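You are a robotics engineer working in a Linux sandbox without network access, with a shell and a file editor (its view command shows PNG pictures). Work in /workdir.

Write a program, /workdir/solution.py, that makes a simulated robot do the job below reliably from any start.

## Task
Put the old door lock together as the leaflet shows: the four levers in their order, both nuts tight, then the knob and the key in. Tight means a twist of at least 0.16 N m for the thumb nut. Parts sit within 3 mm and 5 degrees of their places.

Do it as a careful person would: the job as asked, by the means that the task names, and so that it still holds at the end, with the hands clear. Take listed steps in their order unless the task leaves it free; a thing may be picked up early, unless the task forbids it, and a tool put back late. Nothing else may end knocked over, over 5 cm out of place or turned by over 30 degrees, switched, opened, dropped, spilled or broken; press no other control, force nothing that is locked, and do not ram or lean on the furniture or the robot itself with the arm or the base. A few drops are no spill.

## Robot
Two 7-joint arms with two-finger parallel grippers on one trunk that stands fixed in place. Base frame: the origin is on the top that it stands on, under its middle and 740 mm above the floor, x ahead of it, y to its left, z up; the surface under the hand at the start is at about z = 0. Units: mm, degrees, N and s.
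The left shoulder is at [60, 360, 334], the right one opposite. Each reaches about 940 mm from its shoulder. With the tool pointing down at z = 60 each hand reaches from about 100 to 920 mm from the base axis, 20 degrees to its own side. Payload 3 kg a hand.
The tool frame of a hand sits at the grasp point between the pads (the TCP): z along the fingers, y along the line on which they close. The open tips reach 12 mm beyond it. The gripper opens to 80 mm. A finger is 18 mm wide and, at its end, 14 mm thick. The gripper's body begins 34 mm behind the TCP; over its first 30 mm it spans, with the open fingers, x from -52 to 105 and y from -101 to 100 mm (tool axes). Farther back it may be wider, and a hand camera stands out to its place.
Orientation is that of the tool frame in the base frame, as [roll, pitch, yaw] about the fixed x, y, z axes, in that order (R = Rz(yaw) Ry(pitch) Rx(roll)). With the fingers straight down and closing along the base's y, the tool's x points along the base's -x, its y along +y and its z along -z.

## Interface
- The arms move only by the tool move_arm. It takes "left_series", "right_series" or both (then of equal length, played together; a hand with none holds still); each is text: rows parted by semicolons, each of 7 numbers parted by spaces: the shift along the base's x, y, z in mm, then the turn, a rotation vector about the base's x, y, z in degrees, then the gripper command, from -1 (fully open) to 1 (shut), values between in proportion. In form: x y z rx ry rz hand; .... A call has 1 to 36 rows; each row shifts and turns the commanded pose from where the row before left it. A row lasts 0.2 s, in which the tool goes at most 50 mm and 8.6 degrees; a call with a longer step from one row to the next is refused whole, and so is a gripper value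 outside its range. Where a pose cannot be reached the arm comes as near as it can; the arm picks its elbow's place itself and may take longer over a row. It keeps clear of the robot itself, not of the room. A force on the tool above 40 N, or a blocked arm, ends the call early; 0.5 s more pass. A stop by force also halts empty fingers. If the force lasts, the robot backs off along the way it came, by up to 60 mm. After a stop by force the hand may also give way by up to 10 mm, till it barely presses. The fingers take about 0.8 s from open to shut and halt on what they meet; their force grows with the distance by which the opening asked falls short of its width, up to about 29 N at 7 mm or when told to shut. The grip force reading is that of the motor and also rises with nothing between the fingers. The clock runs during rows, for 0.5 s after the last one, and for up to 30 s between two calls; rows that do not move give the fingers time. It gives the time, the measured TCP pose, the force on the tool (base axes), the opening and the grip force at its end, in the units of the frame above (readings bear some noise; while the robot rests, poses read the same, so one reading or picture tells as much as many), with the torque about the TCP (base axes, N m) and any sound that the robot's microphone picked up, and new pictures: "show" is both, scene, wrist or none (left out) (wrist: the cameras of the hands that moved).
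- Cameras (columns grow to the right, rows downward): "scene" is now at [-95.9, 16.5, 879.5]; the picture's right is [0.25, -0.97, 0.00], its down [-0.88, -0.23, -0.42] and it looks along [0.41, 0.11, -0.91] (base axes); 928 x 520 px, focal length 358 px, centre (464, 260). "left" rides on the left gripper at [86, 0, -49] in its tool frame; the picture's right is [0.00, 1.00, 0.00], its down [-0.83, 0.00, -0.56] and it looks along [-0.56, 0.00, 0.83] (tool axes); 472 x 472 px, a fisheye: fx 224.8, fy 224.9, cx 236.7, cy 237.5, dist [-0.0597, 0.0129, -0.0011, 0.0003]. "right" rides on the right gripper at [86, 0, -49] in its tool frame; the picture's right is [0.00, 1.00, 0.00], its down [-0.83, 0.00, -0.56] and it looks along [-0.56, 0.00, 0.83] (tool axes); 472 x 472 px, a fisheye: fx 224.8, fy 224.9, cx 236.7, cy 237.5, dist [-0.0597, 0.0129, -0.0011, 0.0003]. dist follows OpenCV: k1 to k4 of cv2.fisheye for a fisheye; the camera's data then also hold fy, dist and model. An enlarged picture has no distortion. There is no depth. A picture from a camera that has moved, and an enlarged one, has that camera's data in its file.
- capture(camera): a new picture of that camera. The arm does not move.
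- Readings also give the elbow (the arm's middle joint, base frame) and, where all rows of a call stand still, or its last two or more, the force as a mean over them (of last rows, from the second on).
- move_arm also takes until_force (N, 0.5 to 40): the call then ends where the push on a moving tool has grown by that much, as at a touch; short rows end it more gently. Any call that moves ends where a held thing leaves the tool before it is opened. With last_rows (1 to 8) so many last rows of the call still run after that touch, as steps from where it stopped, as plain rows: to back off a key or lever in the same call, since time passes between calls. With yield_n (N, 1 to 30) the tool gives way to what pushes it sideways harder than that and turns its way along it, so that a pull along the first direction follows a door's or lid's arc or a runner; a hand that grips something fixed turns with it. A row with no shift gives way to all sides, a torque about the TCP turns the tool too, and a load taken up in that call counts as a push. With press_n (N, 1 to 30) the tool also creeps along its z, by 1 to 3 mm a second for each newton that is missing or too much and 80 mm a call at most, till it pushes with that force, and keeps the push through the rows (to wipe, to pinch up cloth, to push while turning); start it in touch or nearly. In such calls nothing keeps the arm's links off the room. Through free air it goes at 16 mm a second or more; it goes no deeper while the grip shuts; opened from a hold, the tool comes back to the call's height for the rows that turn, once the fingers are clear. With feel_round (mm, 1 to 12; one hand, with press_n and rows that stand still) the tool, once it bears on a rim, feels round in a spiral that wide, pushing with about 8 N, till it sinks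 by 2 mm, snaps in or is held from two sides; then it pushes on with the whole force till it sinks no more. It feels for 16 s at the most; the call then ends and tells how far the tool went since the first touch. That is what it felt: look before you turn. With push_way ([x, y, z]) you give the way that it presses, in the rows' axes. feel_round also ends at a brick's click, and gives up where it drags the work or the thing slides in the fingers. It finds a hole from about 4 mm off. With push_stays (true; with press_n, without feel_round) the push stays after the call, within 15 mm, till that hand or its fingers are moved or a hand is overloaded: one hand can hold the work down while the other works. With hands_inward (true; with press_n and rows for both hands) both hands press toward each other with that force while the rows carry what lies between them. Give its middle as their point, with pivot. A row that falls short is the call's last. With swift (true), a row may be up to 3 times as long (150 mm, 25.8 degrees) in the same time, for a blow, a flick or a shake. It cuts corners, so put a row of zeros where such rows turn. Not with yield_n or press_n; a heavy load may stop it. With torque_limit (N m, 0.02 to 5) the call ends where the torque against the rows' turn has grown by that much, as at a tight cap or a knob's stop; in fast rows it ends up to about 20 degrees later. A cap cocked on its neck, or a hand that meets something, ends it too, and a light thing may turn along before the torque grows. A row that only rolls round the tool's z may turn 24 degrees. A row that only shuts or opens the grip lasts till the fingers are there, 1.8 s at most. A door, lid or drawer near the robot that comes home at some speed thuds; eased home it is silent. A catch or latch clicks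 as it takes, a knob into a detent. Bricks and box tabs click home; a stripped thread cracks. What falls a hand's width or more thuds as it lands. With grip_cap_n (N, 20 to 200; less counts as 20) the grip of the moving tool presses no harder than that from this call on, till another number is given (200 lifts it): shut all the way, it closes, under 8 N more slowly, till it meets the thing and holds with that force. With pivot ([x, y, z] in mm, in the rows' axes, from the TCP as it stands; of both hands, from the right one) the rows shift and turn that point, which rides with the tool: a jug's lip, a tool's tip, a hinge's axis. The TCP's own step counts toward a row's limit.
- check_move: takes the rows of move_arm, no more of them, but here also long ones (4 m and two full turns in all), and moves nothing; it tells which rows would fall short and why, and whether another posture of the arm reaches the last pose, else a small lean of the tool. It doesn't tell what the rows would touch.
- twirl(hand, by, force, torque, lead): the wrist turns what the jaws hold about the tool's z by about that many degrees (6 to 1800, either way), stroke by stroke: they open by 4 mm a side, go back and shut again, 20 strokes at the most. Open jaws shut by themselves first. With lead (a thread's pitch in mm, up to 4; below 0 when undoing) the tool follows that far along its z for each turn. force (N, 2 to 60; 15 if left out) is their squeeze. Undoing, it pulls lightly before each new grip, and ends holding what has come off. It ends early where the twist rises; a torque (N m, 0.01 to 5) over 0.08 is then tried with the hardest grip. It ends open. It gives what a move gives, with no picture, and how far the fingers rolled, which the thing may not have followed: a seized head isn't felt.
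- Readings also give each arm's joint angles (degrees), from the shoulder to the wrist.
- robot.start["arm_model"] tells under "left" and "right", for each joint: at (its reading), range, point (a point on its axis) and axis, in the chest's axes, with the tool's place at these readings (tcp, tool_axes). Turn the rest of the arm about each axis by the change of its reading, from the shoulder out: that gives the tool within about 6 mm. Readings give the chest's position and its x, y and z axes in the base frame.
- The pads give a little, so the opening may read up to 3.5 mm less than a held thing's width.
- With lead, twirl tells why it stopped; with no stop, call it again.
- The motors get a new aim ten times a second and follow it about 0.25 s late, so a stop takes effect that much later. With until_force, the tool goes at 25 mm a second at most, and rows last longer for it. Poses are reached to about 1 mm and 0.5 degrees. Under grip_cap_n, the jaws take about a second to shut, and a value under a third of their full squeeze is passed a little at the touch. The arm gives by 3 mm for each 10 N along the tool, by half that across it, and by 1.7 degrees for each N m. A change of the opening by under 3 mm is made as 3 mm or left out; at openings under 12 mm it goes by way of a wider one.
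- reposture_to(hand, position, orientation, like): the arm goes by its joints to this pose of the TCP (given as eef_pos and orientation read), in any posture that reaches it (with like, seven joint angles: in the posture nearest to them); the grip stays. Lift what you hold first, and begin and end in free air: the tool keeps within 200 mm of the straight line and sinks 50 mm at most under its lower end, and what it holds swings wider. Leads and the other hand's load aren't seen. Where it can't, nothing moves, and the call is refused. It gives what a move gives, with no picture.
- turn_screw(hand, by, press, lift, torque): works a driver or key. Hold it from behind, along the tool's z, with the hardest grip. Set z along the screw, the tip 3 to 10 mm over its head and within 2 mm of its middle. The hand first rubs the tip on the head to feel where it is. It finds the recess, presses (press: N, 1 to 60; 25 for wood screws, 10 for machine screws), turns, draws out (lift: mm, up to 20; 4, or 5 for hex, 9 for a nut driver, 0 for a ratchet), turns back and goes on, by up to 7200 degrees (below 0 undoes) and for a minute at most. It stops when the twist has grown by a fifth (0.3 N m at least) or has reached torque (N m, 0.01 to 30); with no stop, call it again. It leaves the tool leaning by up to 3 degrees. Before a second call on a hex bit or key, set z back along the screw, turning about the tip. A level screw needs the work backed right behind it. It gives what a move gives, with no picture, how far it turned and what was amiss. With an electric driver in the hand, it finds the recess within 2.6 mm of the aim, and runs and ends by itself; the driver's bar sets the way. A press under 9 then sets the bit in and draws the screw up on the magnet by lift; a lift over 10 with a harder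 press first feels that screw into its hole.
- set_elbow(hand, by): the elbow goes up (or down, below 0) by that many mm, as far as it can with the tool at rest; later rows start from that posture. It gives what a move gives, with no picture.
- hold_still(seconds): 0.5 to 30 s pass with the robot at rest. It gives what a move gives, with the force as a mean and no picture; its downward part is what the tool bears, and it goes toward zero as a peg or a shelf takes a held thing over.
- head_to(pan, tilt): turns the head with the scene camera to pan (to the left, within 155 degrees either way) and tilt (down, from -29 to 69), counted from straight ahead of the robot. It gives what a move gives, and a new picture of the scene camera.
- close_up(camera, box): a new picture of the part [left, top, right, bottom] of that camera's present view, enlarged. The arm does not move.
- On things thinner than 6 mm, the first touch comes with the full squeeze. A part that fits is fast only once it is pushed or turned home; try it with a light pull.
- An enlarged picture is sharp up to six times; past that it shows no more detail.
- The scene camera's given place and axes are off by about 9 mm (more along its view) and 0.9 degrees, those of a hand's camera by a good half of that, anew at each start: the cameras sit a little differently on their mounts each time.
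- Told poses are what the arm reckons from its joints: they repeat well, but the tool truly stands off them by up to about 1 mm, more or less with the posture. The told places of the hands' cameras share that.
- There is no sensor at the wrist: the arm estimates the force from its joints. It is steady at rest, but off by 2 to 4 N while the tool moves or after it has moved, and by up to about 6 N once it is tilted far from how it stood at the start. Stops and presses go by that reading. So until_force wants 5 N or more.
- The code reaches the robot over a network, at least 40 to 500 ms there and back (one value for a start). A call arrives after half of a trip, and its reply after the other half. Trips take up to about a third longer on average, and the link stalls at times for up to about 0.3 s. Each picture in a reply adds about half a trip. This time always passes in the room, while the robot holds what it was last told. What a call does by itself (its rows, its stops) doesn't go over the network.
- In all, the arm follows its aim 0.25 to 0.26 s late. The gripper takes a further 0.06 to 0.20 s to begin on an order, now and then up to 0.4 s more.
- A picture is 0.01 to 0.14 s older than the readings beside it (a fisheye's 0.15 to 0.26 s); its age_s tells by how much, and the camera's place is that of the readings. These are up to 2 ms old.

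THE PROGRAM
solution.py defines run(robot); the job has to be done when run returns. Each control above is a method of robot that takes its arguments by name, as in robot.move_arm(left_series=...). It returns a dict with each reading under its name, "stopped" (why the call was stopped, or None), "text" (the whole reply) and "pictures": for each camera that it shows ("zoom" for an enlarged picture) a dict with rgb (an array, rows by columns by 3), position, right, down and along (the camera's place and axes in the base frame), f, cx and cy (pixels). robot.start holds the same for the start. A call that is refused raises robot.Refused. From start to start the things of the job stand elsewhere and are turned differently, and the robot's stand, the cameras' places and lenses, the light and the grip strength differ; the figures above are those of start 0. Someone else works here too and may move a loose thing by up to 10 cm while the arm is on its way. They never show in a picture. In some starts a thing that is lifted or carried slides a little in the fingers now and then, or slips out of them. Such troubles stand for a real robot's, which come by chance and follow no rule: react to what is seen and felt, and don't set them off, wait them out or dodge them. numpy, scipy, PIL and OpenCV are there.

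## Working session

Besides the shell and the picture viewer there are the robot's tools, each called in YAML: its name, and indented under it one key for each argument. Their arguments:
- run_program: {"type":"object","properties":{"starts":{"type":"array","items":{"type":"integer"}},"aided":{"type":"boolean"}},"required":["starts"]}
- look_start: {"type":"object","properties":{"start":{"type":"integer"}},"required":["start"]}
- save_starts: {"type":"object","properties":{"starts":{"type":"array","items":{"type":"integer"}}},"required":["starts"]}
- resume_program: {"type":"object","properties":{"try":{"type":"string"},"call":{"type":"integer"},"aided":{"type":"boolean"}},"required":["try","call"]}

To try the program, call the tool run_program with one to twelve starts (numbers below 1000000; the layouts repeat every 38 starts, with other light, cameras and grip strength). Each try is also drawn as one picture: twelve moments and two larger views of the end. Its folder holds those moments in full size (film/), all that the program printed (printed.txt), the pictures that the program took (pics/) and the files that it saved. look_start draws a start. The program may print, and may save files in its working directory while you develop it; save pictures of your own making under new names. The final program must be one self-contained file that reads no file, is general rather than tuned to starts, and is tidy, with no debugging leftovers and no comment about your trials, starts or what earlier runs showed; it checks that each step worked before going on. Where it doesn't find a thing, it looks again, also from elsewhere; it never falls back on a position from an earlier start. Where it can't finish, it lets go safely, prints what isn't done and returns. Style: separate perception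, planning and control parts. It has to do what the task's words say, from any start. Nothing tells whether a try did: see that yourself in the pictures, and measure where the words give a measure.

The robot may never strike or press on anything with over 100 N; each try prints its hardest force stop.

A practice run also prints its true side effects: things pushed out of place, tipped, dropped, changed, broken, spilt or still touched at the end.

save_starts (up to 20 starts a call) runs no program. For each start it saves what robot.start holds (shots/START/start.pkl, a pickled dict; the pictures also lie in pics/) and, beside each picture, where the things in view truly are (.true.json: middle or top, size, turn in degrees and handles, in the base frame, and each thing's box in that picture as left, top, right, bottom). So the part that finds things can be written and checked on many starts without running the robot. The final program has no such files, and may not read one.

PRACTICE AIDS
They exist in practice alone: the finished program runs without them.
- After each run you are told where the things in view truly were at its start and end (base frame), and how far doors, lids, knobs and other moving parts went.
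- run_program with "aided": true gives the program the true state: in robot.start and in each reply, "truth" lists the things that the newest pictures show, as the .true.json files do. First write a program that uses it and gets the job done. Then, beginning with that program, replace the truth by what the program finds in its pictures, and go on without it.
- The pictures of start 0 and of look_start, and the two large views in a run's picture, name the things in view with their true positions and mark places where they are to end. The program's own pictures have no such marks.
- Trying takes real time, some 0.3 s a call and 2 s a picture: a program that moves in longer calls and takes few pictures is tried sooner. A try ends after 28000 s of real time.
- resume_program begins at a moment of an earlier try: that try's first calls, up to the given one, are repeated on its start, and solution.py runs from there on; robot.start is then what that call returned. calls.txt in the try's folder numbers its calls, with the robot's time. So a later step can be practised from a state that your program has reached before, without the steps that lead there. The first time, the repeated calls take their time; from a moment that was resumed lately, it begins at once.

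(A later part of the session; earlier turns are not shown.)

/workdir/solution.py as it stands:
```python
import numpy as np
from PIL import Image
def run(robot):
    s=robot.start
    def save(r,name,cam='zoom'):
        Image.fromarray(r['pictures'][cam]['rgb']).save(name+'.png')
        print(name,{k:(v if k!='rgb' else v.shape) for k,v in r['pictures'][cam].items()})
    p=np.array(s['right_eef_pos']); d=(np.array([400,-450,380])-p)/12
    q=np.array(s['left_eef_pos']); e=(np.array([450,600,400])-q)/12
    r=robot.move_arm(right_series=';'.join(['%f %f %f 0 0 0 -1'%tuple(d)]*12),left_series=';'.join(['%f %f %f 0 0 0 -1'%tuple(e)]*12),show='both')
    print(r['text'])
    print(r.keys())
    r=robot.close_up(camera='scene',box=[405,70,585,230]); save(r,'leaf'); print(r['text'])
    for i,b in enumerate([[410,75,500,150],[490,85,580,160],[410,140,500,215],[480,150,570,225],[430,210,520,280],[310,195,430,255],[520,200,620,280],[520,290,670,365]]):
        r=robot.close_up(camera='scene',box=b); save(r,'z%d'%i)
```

run_program:
  starts: [0]
  aided: true

```text
start 0: the program ran to its end; ended at 7 s after 10 calls; force stops 0; side effects: none; picture: runs/004_start0/film.png
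truly, at the start (base frame, mm): dead bolt middle [518.0, 392.0, 8.0], turned 159.0 degrees; brass lock lever middle [336.0, 479.0, 16.0], turned 9.0 degrees; steel lock lever middle [352.0, 380.0, 16.0], turned 9.0 degrees; copper lock lever middle [328.0, 528.0, 16.0], turned 9.0 degrees; black lock lever middle [344.0, 430.0, 16.0], turned 9.0 degrees; latch bolt middle [248.0, 545.0, 6.0], turned -116.0 degrees; brass follower middle [223.0, 393.0, 11.0], turned 26.0 degrees; lock cover middle [192.0, -171.0, 9.0], turned -48.0 degrees; white door knob middle [226.0, -354.0, 33.0], turned -177.0 degrees; iron door key middle [385.0, -166.0, 43.0], turned -89.0 degrees; thumb nut middle [452.0, -236.0, 8.0], turned 122.0 degrees; thumb nut middle [540.0, -185.0, 8.0], turned 87.0 degrees; leaflet middle [585.0, 114.0, 133.0], turned -93.0 degrees; lock case middle [350.0, 100.0, 30.0], turned -90.0 degrees; knob block middle [384.0, -117.0, 13.0], turned -89.0 degrees; lock parts board middle [350.0, 405.0, 8.0], turned -81.0 degrees
truly, at the end (base frame, mm): dead bolt middle [518.0, 392.0, 8.0], turned 159.0 degrees; brass lock lever middle [336.0, 479.0, 16.0], turned 9.0 degrees; steel lock lever middle [352.0, 380.0, 16.0], turned 9.0 degrees; copper lock lever middle [328.0, 528.0, 16.0], turned 9.0 degrees; black lock lever middle [344.0, 430.0, 16.0], turned 9.0 degrees; latch bolt middle [248.0, 545.0, 6.0], turned -116.0 degrees; brass follower middle [223.0, 393.0, 11.0], turned 26.0 degrees; lock cover middle [192.0, -171.0, 9.0], turned -48.0 degrees; white door knob middle [226.0, -354.0, 33.0], turned -177.0 degrees; iron door key middle [385.0, -166.0, 43.0], turned -89.0 degrees; thumb nut middle [452.0, -236.0, 8.0], turned 122.0 degrees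; thumb nut middle [540.0, -185.0, 8.0], turned 87.0 degrees
ool's z of", "right joints allow a turn about the tool's z of", 'chest position', 'chest axes', 'head pan, tilt', 'truth', 'pictures'])
leaf {'position': array([-95.9,  16.5, 879.5]), 'right': array([ 0.2494, -0.9684,  0.    ]), 'down': array([-0.8774, -0.2259, -0.4232]), 'along': array([ 0.4098,  0.1055, -0.906 ]), 'f': 1164.1, 'cx': 363.2, 'cy': 617.5, 'age_s': 0.03, 'rgb': (520, 928, 3)}
3.25 times; it has an f, cx and cy of its own
z0 {'position': array([-95.9,  16.5, 879.5]), 'right': array([ 0.2494, -0.9684,  0.    ]), 'down': array([-0.8774, -0.226 , -0.4232]), 'along': array([ 0.4098,  0.1056, -0.906 ]), 'f': 2483.3, 'cx': 526.4, 'cy': 1282.7, 'age_s': 0.043, 'rgb': (520, 928, 3)}
z1 {'position': array([-95.9,  16.5, 879.5]), 'right': array([ 0.2495, -0.9684,  0.    ]), 'down': array([-0.8774, -0.226 , -0.4232]), 'along': array([ 0.4098,  0.1056, -0.906 ]), 'f': 2483.3, 'cx': -28.3, 'cy': 1213.3, 'age_s': 0.052, 'rgb': (520, 928, 3)}
z2 {'position': array([-95.9,  16.5, 879.5]), 'right': array([ 0.2495, -0.9684,  0.    ]), 'down': array([-0.8774, -0.226 , -0.4232]), 'along': array([ 0.4098,  0.1056, -0.906 ]), 'f': 2483.3, 'cx': 526.4, 'cy': 832.0, 'age_s': 0.031, 'rgb': (520, 928, 3)}
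z3 {'position': array([-95.9,  16.5, 879.5]), 'right': array([ 0.2495, -0.9684,  0.    ]), 'down': array([-0.8774, -0.226 , -0.4232]), 'along': array([ 0.4098,  0.1056, -0.906 ]), 'f': 2483.3, 'cx': 41.1, 'cy': 762.7, 'age_s': 0.053, 'rgb': (520, 928, 3)}
z4 {'position': array([-95.9,  16.5, 879.5]), 'right': array([ 0.2495, -0.9684,  0.    ]), 'down': array([-0.8774, -0.226 , -0.4232]), 'along': array([ 0.4098,  0.1056, -0.906 ]), 'f': 2660.7, 'cx': 382.3, 'cy': 371.4, 'age_s': 0.029, 'rgb': (520, 928, 3)}
z5 {'position': array([-95.9,  16.5, 879.5]), 'right': array([ 0.2495, -0.9684,  0.    ]), 'down': array([-0.8774, -0.226 , -0.4232]), 'along': array([ 0.4098,  0.1056, -0.906 ]), 'f': 2769.9, 'cx': 1190.9, 'cy': 530.7, 'age_s': 0.041, 'rgb': (520, 928, 3)}
z6 {'position': array([-95.9,  16.5, 879.5]), 'right': array([ 0.2495, -0.9684,  0.    ]), 'down': array([-0.8774, -0.226 , -0.4232]), 'along': array([ 0.4098,  0.1056, -0.906 ]), 'f': 2328.1, 'cx': -225.0, 'cy': 390.0, 'age_s': 0.05, 'rgb': (520, 928, 3)}
z7 {'position': array([-95.9,  16.5, 879.5]), 'right': array([ 0.2495, -0.9684,  0.    ]), 'down': array([-0.8774, -0.226 , -0.4232]), 'along': array([ 0.4098,  0.1056, -0.906 ]), 'f': 2215.9, 'cx': -346.5, 'cy': -157.6, 'age_s': 0.032, 'rgb': (520, 928, 3)}
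```

```bash
cd /workdir; ls -R runs/004_start0; head -c 3500 runs/004_start0/printed.txt; cat runs/004_start0/calls.txt | cut -c1-200
```

```text
runs/004_start0:
calls.txt
film
film.png
leaf.png
pics
printed.txt
solution.py
z0.png
z1.png
z2.png
z3.png
z4.png
z5.png
z6.png
z7.png

runs/004_start0/film:
00_0s.png
01_0s.png
02_0s.png
03_3s.png
04_3s.png
05_3s.png
06_3s.png
07_3s.png
08_3s.png
09_7s.png
10_7s.png
11_7s.png

runs/004_start0/pics:
000_left.json
000_left.png
000_right.json
000_right.png
000_scene.json
000_scene.png
001_left.json
001_left.png
001_right.json
001_right.png
001_scene.json
001_scene.png
002_zoom.json
002_zoom.png
003_zoom.json
003_zoom.png
004_zoom.json
004_zoom.png
005_zoom.json
005_zoom.png
006_zoom.json
006_zoom.png
007_zoom.json
007_zoom.png
008_zoom.json
008_zoom.png
009_zoom.json
009_zoom.png
010_zoom.json
010_zoom.png
time_s: 3.0
left_eef_pos: [450.1, 600.3, 399.0]
left_orientation: [-180.0, 0.0, 179.9]
left_contact_force: [0.6, 0.6, 0.2]
left_wrist_torque: [-0.08, 0.04, -0.16]
left_finger_gap: 80.0
left_gripper_force: 0.0
left_joint angles: [-22.7, -18.1, -8.0, 128.0, -2.6, 70.0, -29.6]
left_elbow: [37.2, 363.0, 660.1]
right_eef_pos: [400.2, -449.9, 380.4]
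right_orientation: [179.7, 0.0, -179.9]
right_contact_force: [0.4, -0.1, 0.6]
right_wrist_torque: [0.08, -0.01, -0.08]
right_finger_gap: 80.0
right_gripper_force: 0.0
right_joint angles: [15.8, -41.7, -25.5, 145.8, -17.1, 73.6, 1.1]
right_elbow: [-79.2, -436.0, 620.0]
left joints allow a turn about the tool's z of: [230.0, -150.0]
right joints allow a turn about the tool's z of: [190.0, -250.0]
chest position: [-0.1, 0.1, 334.0]
chest axes: [[1.0, -0.0001, 0.0], [0.0001, 1.0, 0.0], [0.0, 0.0, 1.0]]
head pan, tilt: [14.4, 65.0]
dict_keys(['stopped', 'text', 'time_s', 'left_eef_pos', 'left_orientation', 'left_contact_force', 'left_wrist_torque', 'left_finger_gap', 'left_gripper_force', 'left_joint angles', 'left_elbow', 'right_eef_pos', 'right_orientation', 'right_contact_force', 'right_wrist_torque', 'right_finger_gap', 'right_gripper_force', 'right_joint angles', 'right_elbow', "left joints allow a turn about the tool's z of", "right joints allow a turn about the tool's z of", 'chest position', 'chest axes', 'head pan, tilt', 'truth', 'pictures'])
leaf {'position': array([-95.9,  16.5, 879.5]), 'right': array([ 0.2494, -0.9684,  0.    ]), 'down': array([-0.8774, -0.2259, -0.4232]), 'along': array([ 0.4098,  0.1055, -0.906 ]), 'f': 1164.1, 'cx': 363.2, 'cy': 617.5, 'age_s': 0.03, 'rgb': (520, 928, 3)}
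3.25 times; it has an f, cx and cy of its own
z0 {'position': array([-95.9,  16.5, 879.5]), 'right': array([ 0.2494, -0.9684,  0.    ]), 'down': array([-0.8774, -0.226 , -0.4232]), 'along': array([ 0.4098,  0.1056, -0.906 ]), 'f': 2483.3, 'cx': 526.4, 'cy': 1282.7, 'age_s': 0.043, 'rgb': (520, 928, 3)}
z1 {'position': array([-95.9,  16.5, 879.5]), 'right': array([ 0.2495, -0.9684,  0.    ]), 'down': array([-0.8774, -0.226 , -0.4232]), 'along': array([ 0.4098,  0.1056, -0.906 ]), 'f': 2483.3, 'cx': -28.3, 'cy': 1213.3, 'age_s': 0.052, 'rgb': (520, 928, 3)}
z2 {'position': array([-95.9,  16.5, 879.5]), 'right': array([ 0.2495, -0.9684,  0.    ]), 'down': array([-0.8774, -0.226 , -0.4232]), 'along': array([ 0.4098,  0.1056, -0.906 ]), 'f': 2483.3, 'cx': 526.4, 'cy': 832.0, 'age_s': 0.031, 'rgb': (520, 928, 3)}
z3 {'position': array([-95.9,  16.5, 879.5]), 'right': array([ 0.2495, -0.9684,  0.    ]), 'down': array([-0.8774, -0.226 , -0.4232]), 'along': array([ 0.4098,  0.1056, -0.906 ]), 'f': 2483.3, 'cx': 41.1, 'cy': 762.7, 'age_s': 0.053, 'rgb': (520, 928, 3)}
z4 {'position': array([-95.9,  16.5, 879.5]), 'right': array([ 0.2495, -0.9684,  0.    ]), 'down': array([-0.8774, -0.226 , -0.4232]), 'along': array([ 0.4098,  0.1056, -0.906 ]), 'f': 2660.7, 'cx': 382.3, 'cy': 371.4, 'age_s': 0.029, 'rgb': (520, 928, 3)}
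z5 {'position': array([-95.9,  16.5, 879.5]), 'right': array([ 0.2495, -0.9684,  0.    ]), 'down': array([-0.8774, -0.226 , -0.4232]), 'along': array([ 0.4098,  0.1056, -0.906 ]), 'f': 2769.9, 'cx': 1190.9, 'cy': 530.7, 'age_s': 0.041, 'rgb': (520, 928, 3)}
z6 {'position': array([-95.9,  16.5, 879.5]), 'right': array([ 0.2495, -0.9684,  0.    ]), 'down': array([-0.8774, -0.226 , -0.4232]), 'along': array([ 0.4098,  0.1056, -0.906 ]), 'f': 2328.1, 'cx': -225.0, 'cy': 390.0, 'age_s': 0.05, 'rgb': 1 3.0 s move_arm
2 3.2 s close_up
3 3.5 s close_up
4 4.0 s close_up
5 4.3 s close_up
6 4.7 s close_up
7 5.1 s close_up
8 5.6 s close_up
9 6.0 s close_up
10 6.5 s close_up
```

View /workdir/runs/004_start0/film.png

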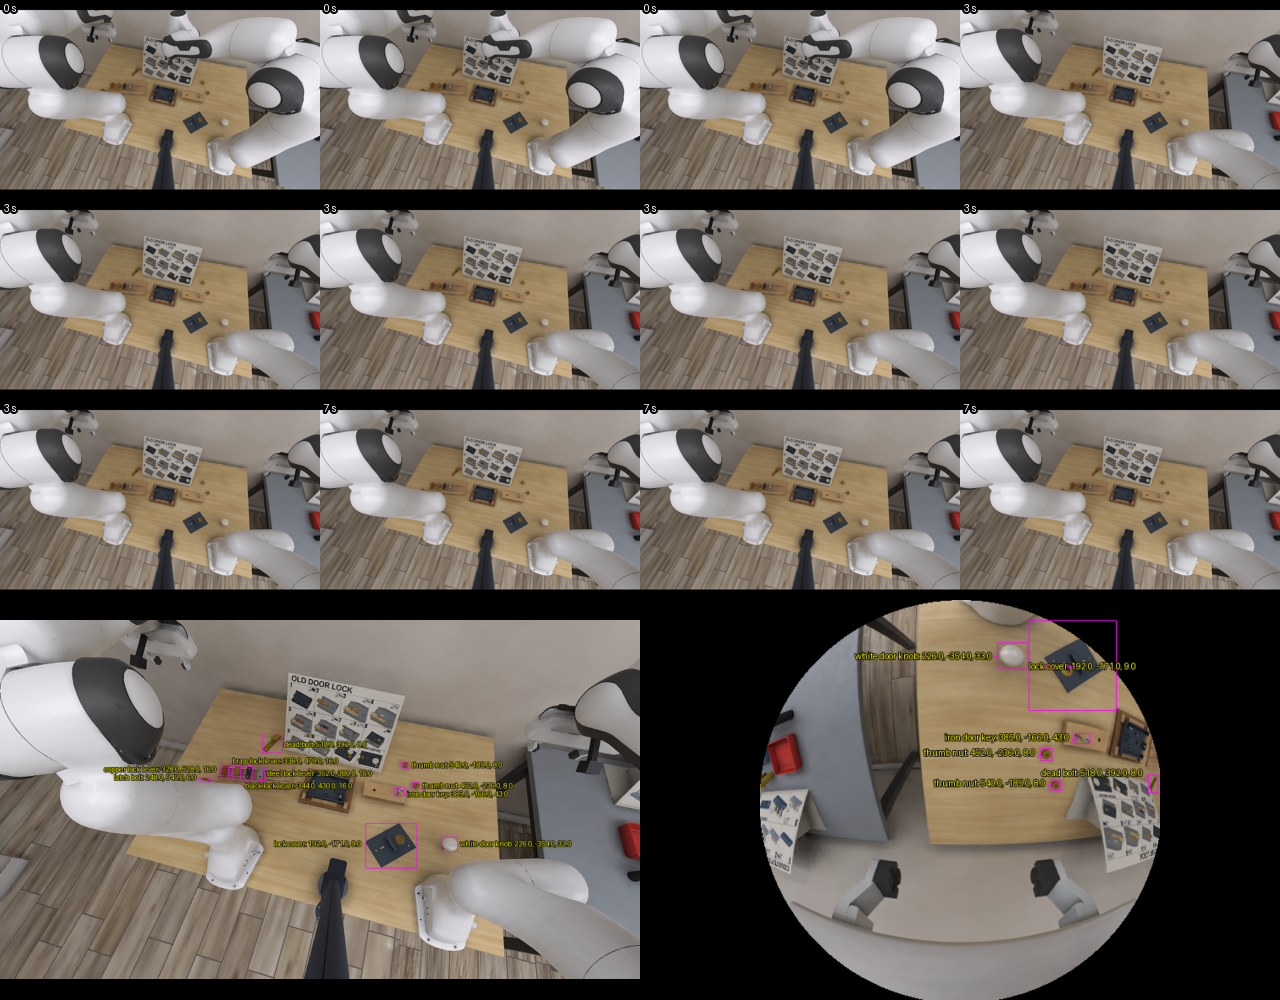

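```bash
cd /workdir; cat > mont.py <<'E'
import sys
from PIL import Image
def mont(files,out,cols=2,scale=1.0,crop=None):
    ims=[Image.open(f).convert('RGB') if isinstance(f,str) else f for f in files]
    if crop: ims=[i.crop(crop) for i in ims]
    ims=[i.resize((int(i.width*scale),int(i.height*scale)),Image.LANCZOS) for i in ims]
    w=max(i.width for i in ims);h=max(i.height for i in ims)
    rows=(len(ims)+cols-1)//cols
    M=Image.new('RGB',(w*cols,h*rows))
    for k,i in enumerate(ims): M.paste(i,((k%cols)*w,(k//cols)*h))
    M.save(out)
if __name__=='__main__':
    mont(sys.argv[4:],sys.argv[1],int(sys.argv[2]),float(sys.argv[3]))
E
python3 mont.py /tmp/a.png 2 1 runs/004_start0/z[0-3].png; python3 mont.py /tmp/b.png 2 1 runs/004_start0/z[4-7].png
```

```text
(no output)
```

View /tmp/a.png

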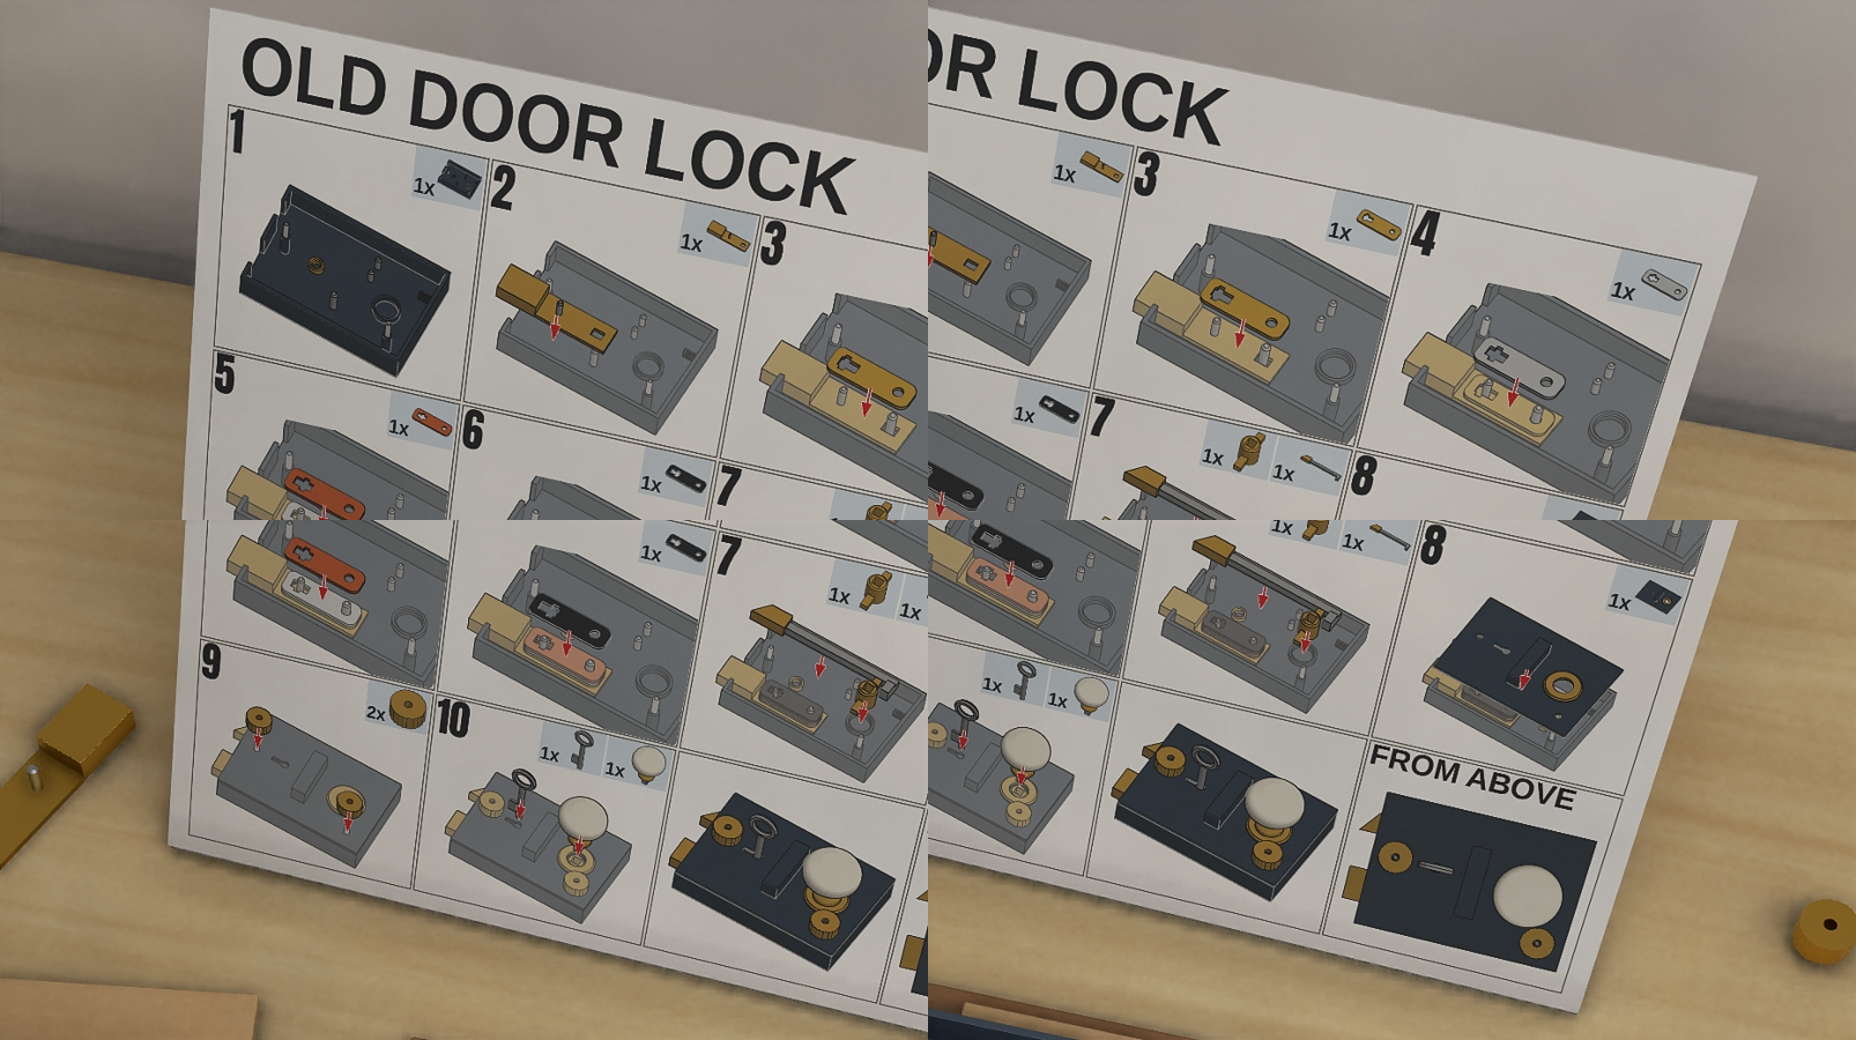

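View /tmp/b.png

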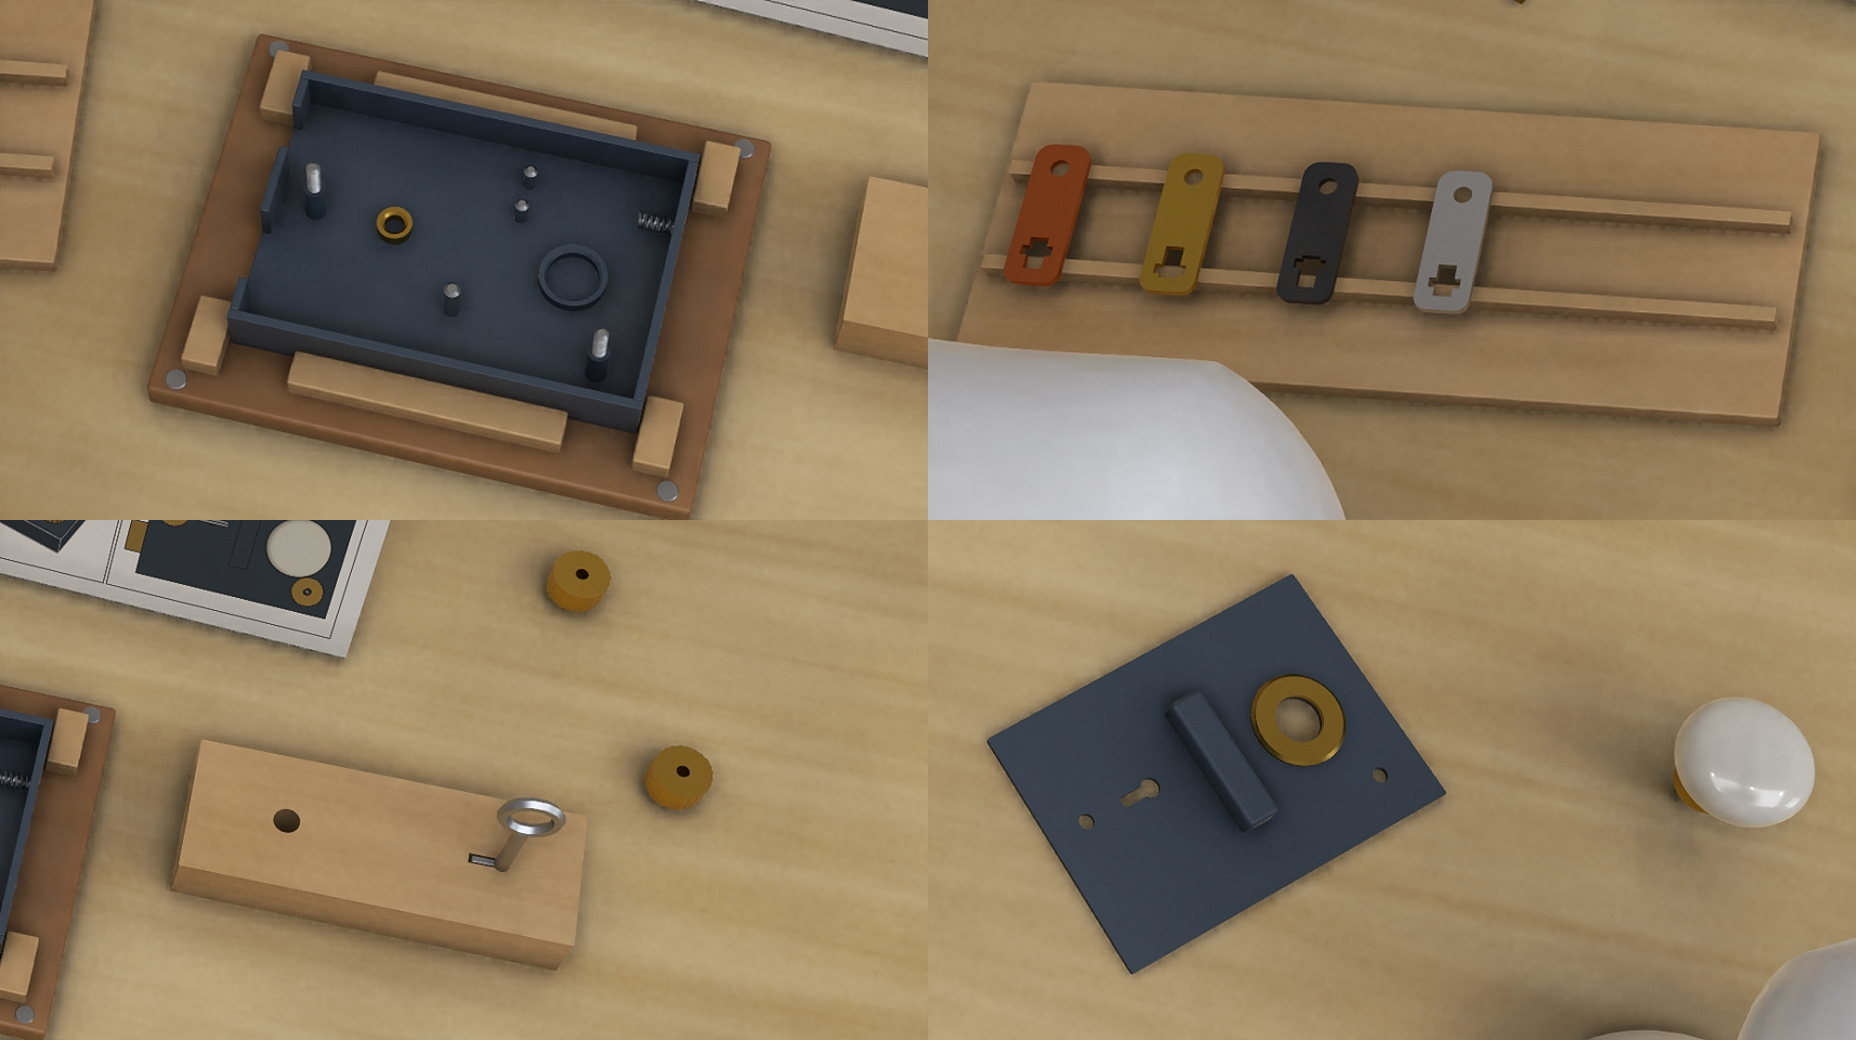

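```bash
cd /workdir; python3 - <<'E'
from mont import mont
from PIL import Image, ImageDraw
for k in range(0,38,20):
    ims=[]
    for s in range(k,min(k+20,38)):
        im=Image.open(f'shots/{s}/pics/000_scene.png').convert('RGB').crop((180,40,760,400))
        ImageDraw.Draw(im).text((5,5),str(s),fill=(255,0,0),font_size=30)
        ims.append(im)
    mont(ims,f'/tmp/s{k}.png',4,0.85)
E
```

```text
(no output)
```

View /tmp/s0.png

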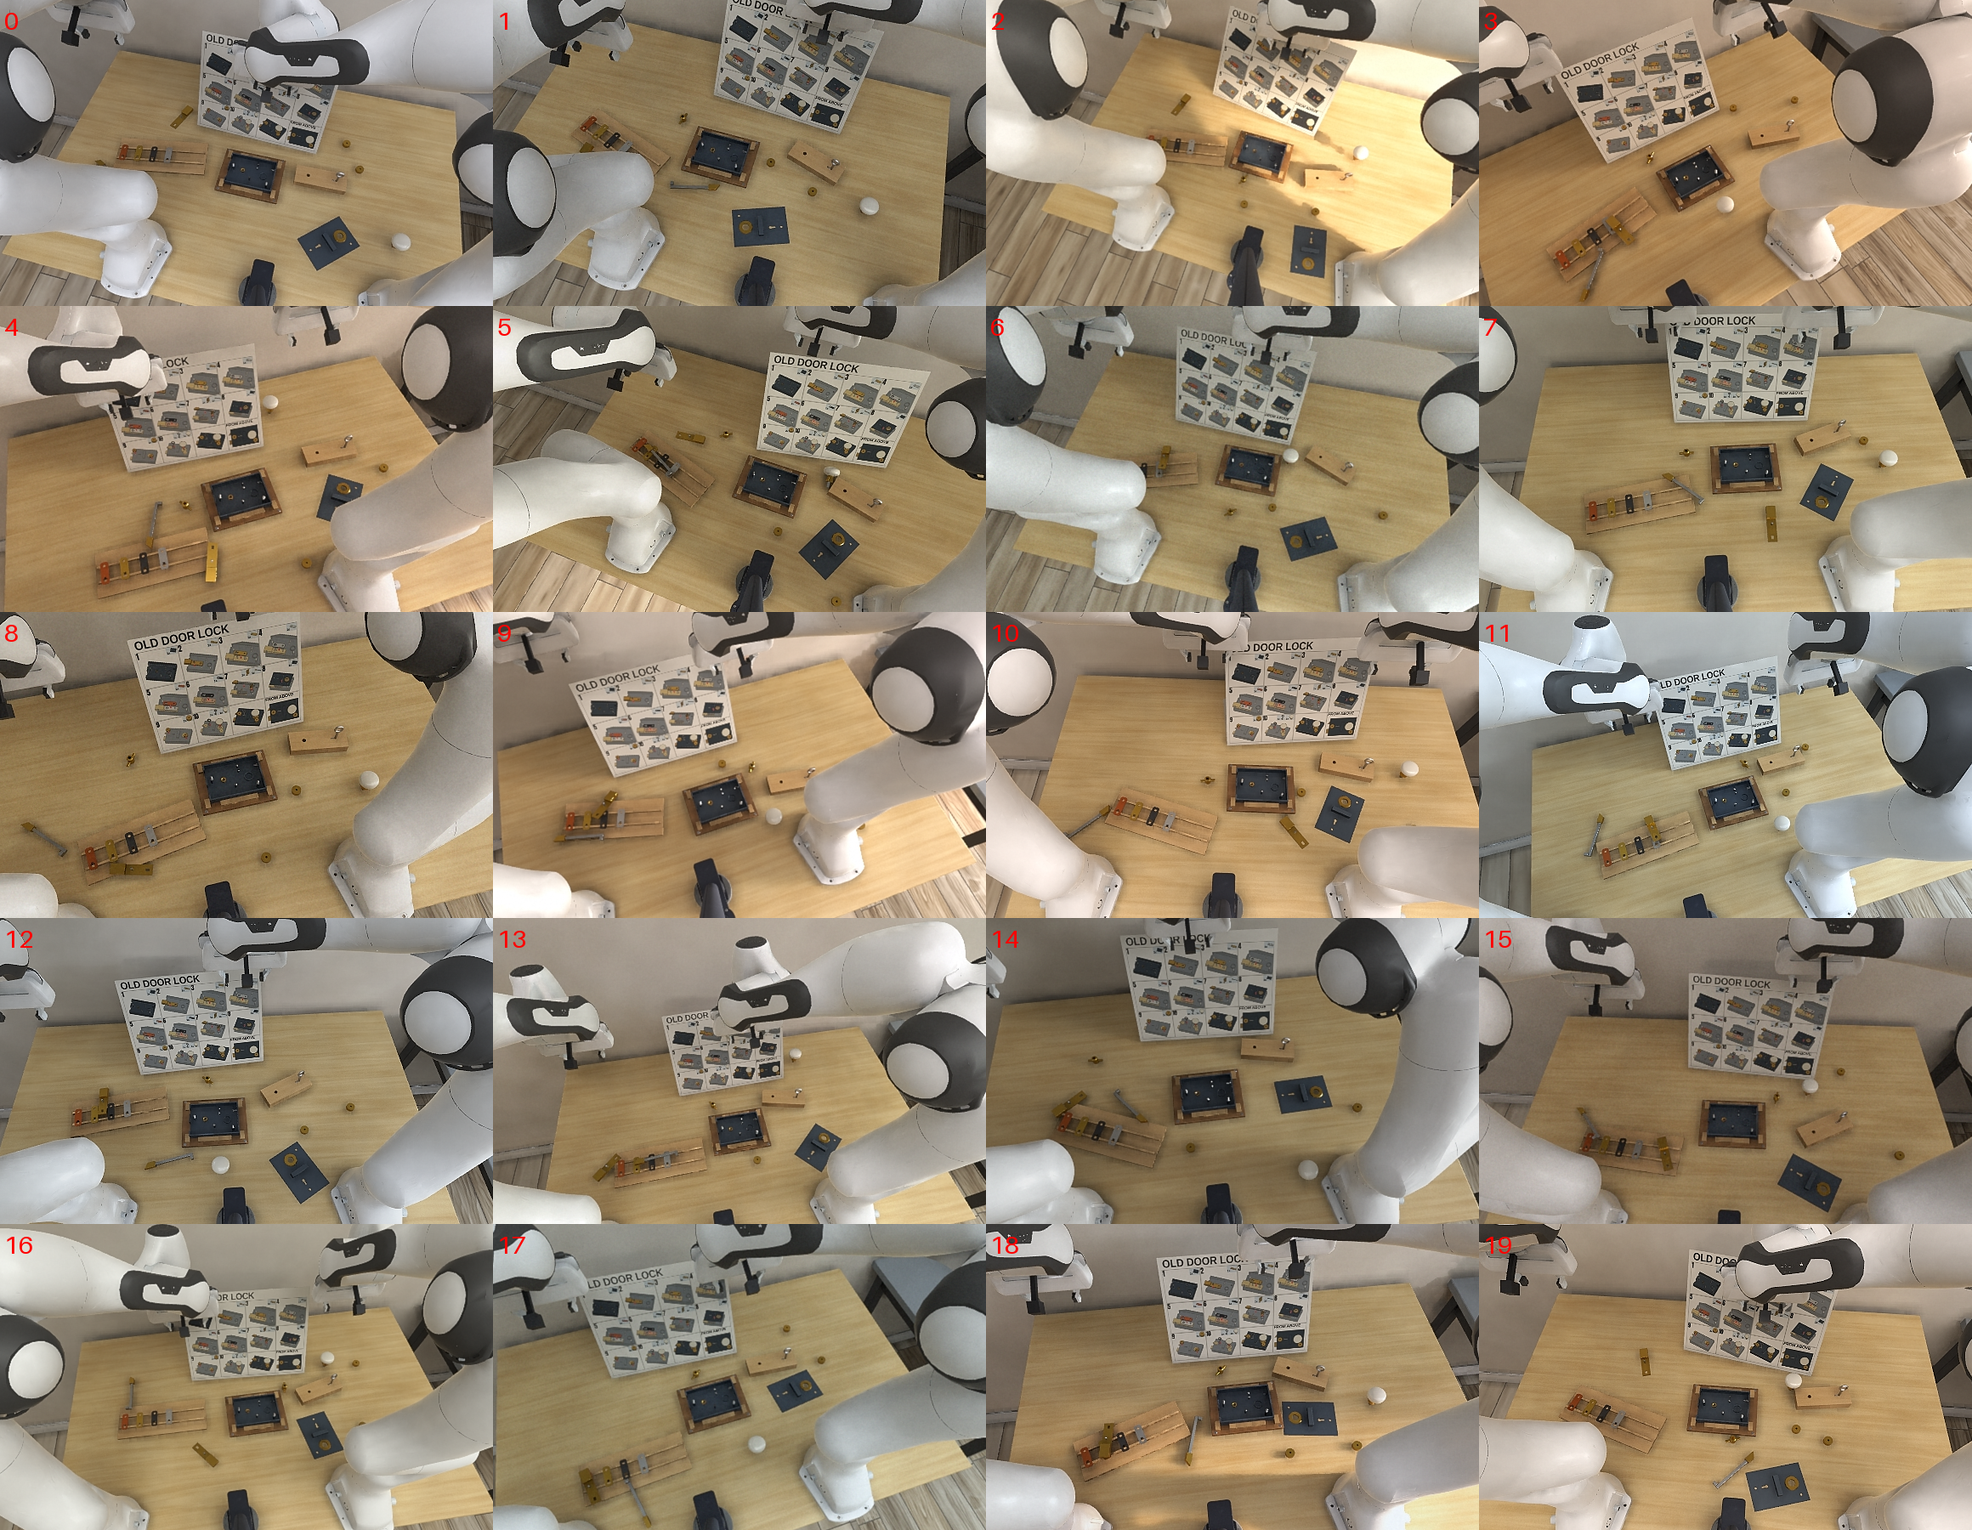

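```bash
cd /workdir; cat > xlib.py <<'E'
import numpy as np, pickle, json
from scipy.spatial.transform import Rotation as Rot
DOWN=np.diag([-1.,1,-1])
def rz(a): return Rot.from_euler('z',a,degrees=True).as_matrix()
def ry(a): return Rot.from_euler('y',a,degrees=True).as_matrix()
def rx(a): return Rot.from_euler('x',a,degrees=True).as_matrix()
CAM=np.array([86.,0,-49])
class X:
    def __init__(s,robot):
        s.robot=robot; s.r=robot.start; s.g={'left':-1,'right':-1}; s.log=[]; s.truth={}
        s.up(s.r)
    def up(s,r):
        if 'left_eef_pos' in r: s.r=r
        for t in r.get('truth',[]) or []:
            if t['name']=='thumb nut':
                s.truth.setdefault('nuts',{})[tuple(t['centre'])]=t
            else: s.truth[t['name']]=t
        return r
    def pose(s,h):
        return np.array(s.r[h+'_eef_pos']),Rot.from_euler('xyz',s.r[h+'_orientation'],degrees=True).as_matrix()
    def rows(s,h,p,R,n=None,step=45,g=None):
        p0,R0=s.pose(h); d=np.array(p)-p0; w=np.degrees(Rot.from_matrix(R@R0.T).as_rotvec())
        if n is None: n=int(max(1,np.ceil(np.linalg.norm(d)/step),np.ceil(np.linalg.norm(w)/8)))
        if g is not None: s.g[h]=g
        return n,';'.join(['%.3f %.3f %.3f %.4f %.4f %.4f %.3f'%(*(d/n),*(w/n),s.g[h])]*n)
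    def go(s,h,p,R=None,step=45,g=None,**k):
        if R is None: R=s.pose(h)[1]
        n,t=s.rows(h,p,R,step=step,g=g)
        r=s.up(s.robot.move_arm(**{h+'_series':t},**k))
        p1,R1=s.pose(h)
        print('go',h,np.round(p,1),'err',np.round(p1-p,1),np.round(np.degrees(Rot.from_matrix(R1@R.T).as_rotvec()),2),r['stopped'],r[h+'_joint angles'],r[h+'_contact_force'])
        return r
    def zoom(s,cam,pt,half,name):
        pic=s.campose(cam)
        v=np.array(pt)-pic['position']; c=np.array([v@pic['right'],v@pic['down'],v@pic['along']]); d=np.linalg.norm(c)
        if cam=='scene':
            u=np.array([pic['cx'],pic['cy']])+pic['f']*c[:2]/c[2]; w=pic['f']*half/c[2]
        else:
            th=np.arccos(c[2]/d); k=pic['dist']; td=th*(1+k[0]*th**2+k[1]*th**4+k[2]*th**6+k[3]*th**8)
            u=np.array([pic['cx'],pic['cy']])+pic['f']*td*c[:2]/max(np.linalg.norm(c[:2]),1e-9); w=pic['f']*half/d
        W,H=(928,520) if cam=='scene' else (472,472)
        box=[max(0,u[0]-w),max(0,u[1]-w),min(W,u[0]+w),min(H,u[1]+w)]
        return s.box(cam,[int(round(b)) for b in box],name)
    def box(s,cam,box,name):
        r=s.robot.close_up(camera=cam,box=box)
        s.keep(r['pictures']['zoom'],cam,name,box=box); return r
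    def keep(s,pic,cam,name,**k):
        e=dict(pic); e['cam']=cam; e['name']=name; e['read']={a:b for a,b in s.r.items() if a not in('pictures','text','truth')}; e.update(k)
        s.log.append(e)
    def campose(s,cam):
        pic=dict(s.robot.start['pictures'][cam])
        if cam!='scene':
            st=s.robot.start
            p0=np.array(st[cam+'_eef_pos']);R0=Rot.from_euler('xyz',st[cam+'_orientation'],degrees=True).as_matrix()
            p,R=s.pose(cam); D=R@R0.T
            pic['position']=p+D@(pic['position']-p0)
            for k in('right','down','along'): pic[k]=D@pic[k]
        return pic
    def save(s):
        pickle.dump(dict(log=s.log,truth=s.truth,start={a:b for a,b in s.robot.start.items() if a!='pictures'}),open('log.pkl','wb'))
E
cat > exp.py <<'E'
def run(robot):
    x=X(robot)
    try:
        x.go('right',[400,-450,380],DOWN)
        c=np.array([350,100,25.])
        for k,(yaw,tilt,dist) in enumerate([(0,0,230),(-90,0,230),(-45,20,250),(-150,0,230),(-90,34,260),(-90,-20,230)]):
            R=rz(yaw)@ry(tilt)@DOWN
            a=R@np.array([-.56,0,.83])
            p=c-a*dist-R@CAM
            if k==0: x.go('left',[400,300,350],DOWN)
            r=x.go('left',p,R,show='wrist')
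            x.keep(r['pictures']['left'],'left','full%d'%k)
            r=x.zoom('left',c,95,'case%d'%k)
            print(r['text'],{a:b for a,b in r['pictures']['zoom'].items() if a!='rgb'},r['pictures']['zoom']['rgb'].shape)
            if k in (1,4):
                for i,d in enumerate([(25,38),(-25,38),(25,-38),(-25,-38)]):
                    x.zoom('left',c+[d[0],d[1],0],48,'caseq%d_%d'%(k,i))
    finally: x.save()
E
cat xlib.py exp.py > solution.py
```

```text
(no output)
```

run_program:
  starts: [0]
  aided: true

```text
start 0: the program ran to its end; ended at 21 s after 22 calls; force stops 0; side effects: none; picture: runs/005_start0/film.png
truly, at the start (base frame, mm): dead bolt middle [518.0, 392.0, 8.0], turned 159.0 degrees; brass lock lever middle [336.0, 479.0, 16.0], turned 9.0 degrees; steel lock lever middle [352.0, 380.0, 16.0], turned 9.0 degrees; copper lock lever middle [328.0, 528.0, 16.0], turned 9.0 degrees; black lock lever middle [344.0, 430.0, 16.0], turned 9.0 degrees; latch bolt middle [248.0, 545.0, 6.0], turned -116.0 degrees; brass follower middle [223.0, 393.0, 11.0], turned 26.0 degrees; lock cover middle [192.0, -171.0, 9.0], turned -48.0 degrees; white door knob middle [226.0, -354.0, 33.0], turned -177.0 degrees; iron door key middle [385.0, -166.0, 43.0], turned -89.0 degrees; thumb nut middle [452.0, -236.0, 8.0], turned 122.0 degrees; thumb nut middle [540.0, -185.0, 8.0], turned 87.0 degrees; leaflet middle [585.0, 114.0, 133.0], turned -93.0 degrees; lock case middle [350.0, 100.0, 30.0], turned -90.0 degrees; knob block middle [384.0, -117.0, 13.0], turned -89.0 degrees; lock parts board middle [350.0, 405.0, 8.0], turned -81.0 degrees
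truly, at the end (base frame, mm): dead bolt middle [518.0, 392.0, 8.0], turned 159.0 degrees; brass lock lever middle [336.0, 479.0, 16.0], turned 9.0 degrees; steel lock lever middle [352.0, 380.0, 16.0], turned 9.0 degrees; copper lock lever middle [328.0, 528.0, 16.0], turned 9.0 degrees; black lock lever middle [344.0, 430.0, 16.0], turned 9.0 degrees; latch bolt middle [248.0, 545.0, 6.0], turned -116.0 degrees; brass follower middle [223.0, 393.0, 11.0], turned 26.0 degrees; lock cover middle [192.0, -171.0, 9.0], turned -48.0 degrees; white door knob middle [226.0, -354.0, 33.0], turned -177.0 degrees; iron door key middle [385.0, -166.0, 43.0], turned -89.0 degrees; thumb nut middle [452.0, -236.0, 8.0], turned 122.0 degrees; thumb nut middle [540.0, -185.0, 8.0], turned 87.0 degrees; lock case middle [350.0, 100.0, 30.0], turned -90.0 degrees; leaflet middle [585.0, 114.0, 133.0], turned -93.0 degrees; lock parts board middle [350.0, 405.0, 8.0], turned -81.0 degrees; knob block middle [384.0, -117.0, 13.0], turned -89.0 degrees
[ 0.2 -0.1  0. ] None [6.0, -19.1, 45.5, 162.3, 24.4, 33.9, 29.3] [0.3, 0.6, 0.8]
2.20 times; it has an f, cx and cy of its own {'position': array([221.2, 100.5, 216.9]), 'right': array([9.e-04, 1.e+00, 1.e-03]), 'down': array([ 0.8268, -0.0013,  0.5625]), 'along': array([ 5.625e-01,  2.000e-04, -8.268e-01]), 'f': 495.1, 'cx': 237.9, 'cy': 241.7, 'age_s': 0.22} (472, 472, 3)
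go left [350.  142.8 166.9] err [ 1.3 -0.3  0. ] [-0.   0.4  0.1] None [16.0, -14.3, 22.9, 162.0, 10.9, 31.9, -61.0] [0.0, 1.1, 0.7]
2.19 times; it has an f, cx and cy of its own {'position': array([351.5, 228.5, 216.7]), 'right': array([ 1.    ,  0.    , -0.0075]), 'down': array([ 0.0042, -0.8264,  0.5631]), 'along': array([-0.0061, -0.5631, -0.8263]), 'f': 492.9, 'cx': 236.4, 'cy': 241.7, 'age_s': 0.202} (472, 472, 3)
go left [352.5  97.5 192.4] err [ 0.   0.1 -0.2] [ 0.34 -0.19  0.16] None [9.5, -3.1, 32.9, 141.8, 0.5, 60.9, -3.0] [1.3, -0.7, 0.2]
2.44 times; it has an f, cx and cy of its own {'position': array([307. , 142.8, 268.3]), 'right': array([0.7049, 0.7093, 0.0052]), 'down': array([ 0.6872, -0.6847,  0.2426]), 'along': array([ 0.1757, -0.1675, -0.9701]), 'f': 548.3, 'cx': 238.0, 'cy': 239.0, 'age_s': 0.209} (472, 472, 3)
go left [387.1 121.4 166.9] err [-0.3 -0.4  0.2] [-0.07 -0.27 -0.3 ] None [16.5, -7.3, 20.5, 155.2, 4.7, 31.5, -117.5] [0.3, 0.4, -0.6]
2.19 times; it has an f, cx and cy of its own {'position': array([461.2, 163.8, 217.1]), 'right': array([ 0.4965, -0.8681,  0.0032]), 'down': array([-0.7195, -0.4096,  0.5608]), 'along': array([-0.4855, -0.2807, -0.8279]), 'f': 492.9, 'cx': 236.4, 'cy': 241.7, 'age_s': 0.2} (472, 472, 3)
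go left [350.   56.1 196.6] err [-0.2  0.1 -0. ] [-0.4   0.25  0.17] None [13.5, 7.6, 41.2, 131.4, -23.9, 73.8, -21.1] [0.7, 0.7, -0.2]
2.56 times; it has an f, cx and cy of its own {'position': array([350.4, 101.1, 285.7]), 'right': array([ 1.    ,  0.0021, -0.0058]), 'down': array([ 0.0022, -1.    ,  0.0108]), 'along': array([-0.0058, -0.0108, -0.9999]), 'f': 575.6, 'cx': 231.6, 'cy': 243.9, 'age_s': 0.194} (472, 472, 3)
go left [350.  188.8 143.7] err [ 0.4  0.6 -0.4] [-0.  -0.  -0.1] None [27.1, -13.8, 4.1, 168.8, 52.8, 22.9, -107.9] [0.2, -0.4, 0.2]
2.20 times; it has an f, cx and cy of its own {'position': array([351. , 286.8, 160.6]), 'right': array([ 1.    , -0.0018, -0.0025]), 'down': array([ 0.001 , -0.585 ,  0.8111]), 'along': array([-0.003 , -0.8111, -0.585 ]), 'f': 494.1, 'cx': 236.4, 'cy': 238.9, 'age_s': 0.202} (472, 472, 3)
```

```bash
cd /workdir; cat > show.py <<'E'
import sys,pickle,re
from PIL import Image,ImageDraw
from mont import mont
L=pickle.load(open(sys.argv[1]+'/log.pkl','rb'))['log']
ims=[]
for e in L:
    if re.fullmatch(sys.argv[2],e['name']):
        im=Image.fromarray(e['rgb']); ImageDraw.Draw(im).text((3,3),e['name'],fill=(255,0,0),font_size=14); ims.append(im)
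mont(ims,'/tmp/a.png',int(sys.argv[3]),float(sys.argv[4]))
E
python3 show.py runs/005_start0 'case\d|caseq4.*|full[14]' 4 1
```

```text
(no output)
```

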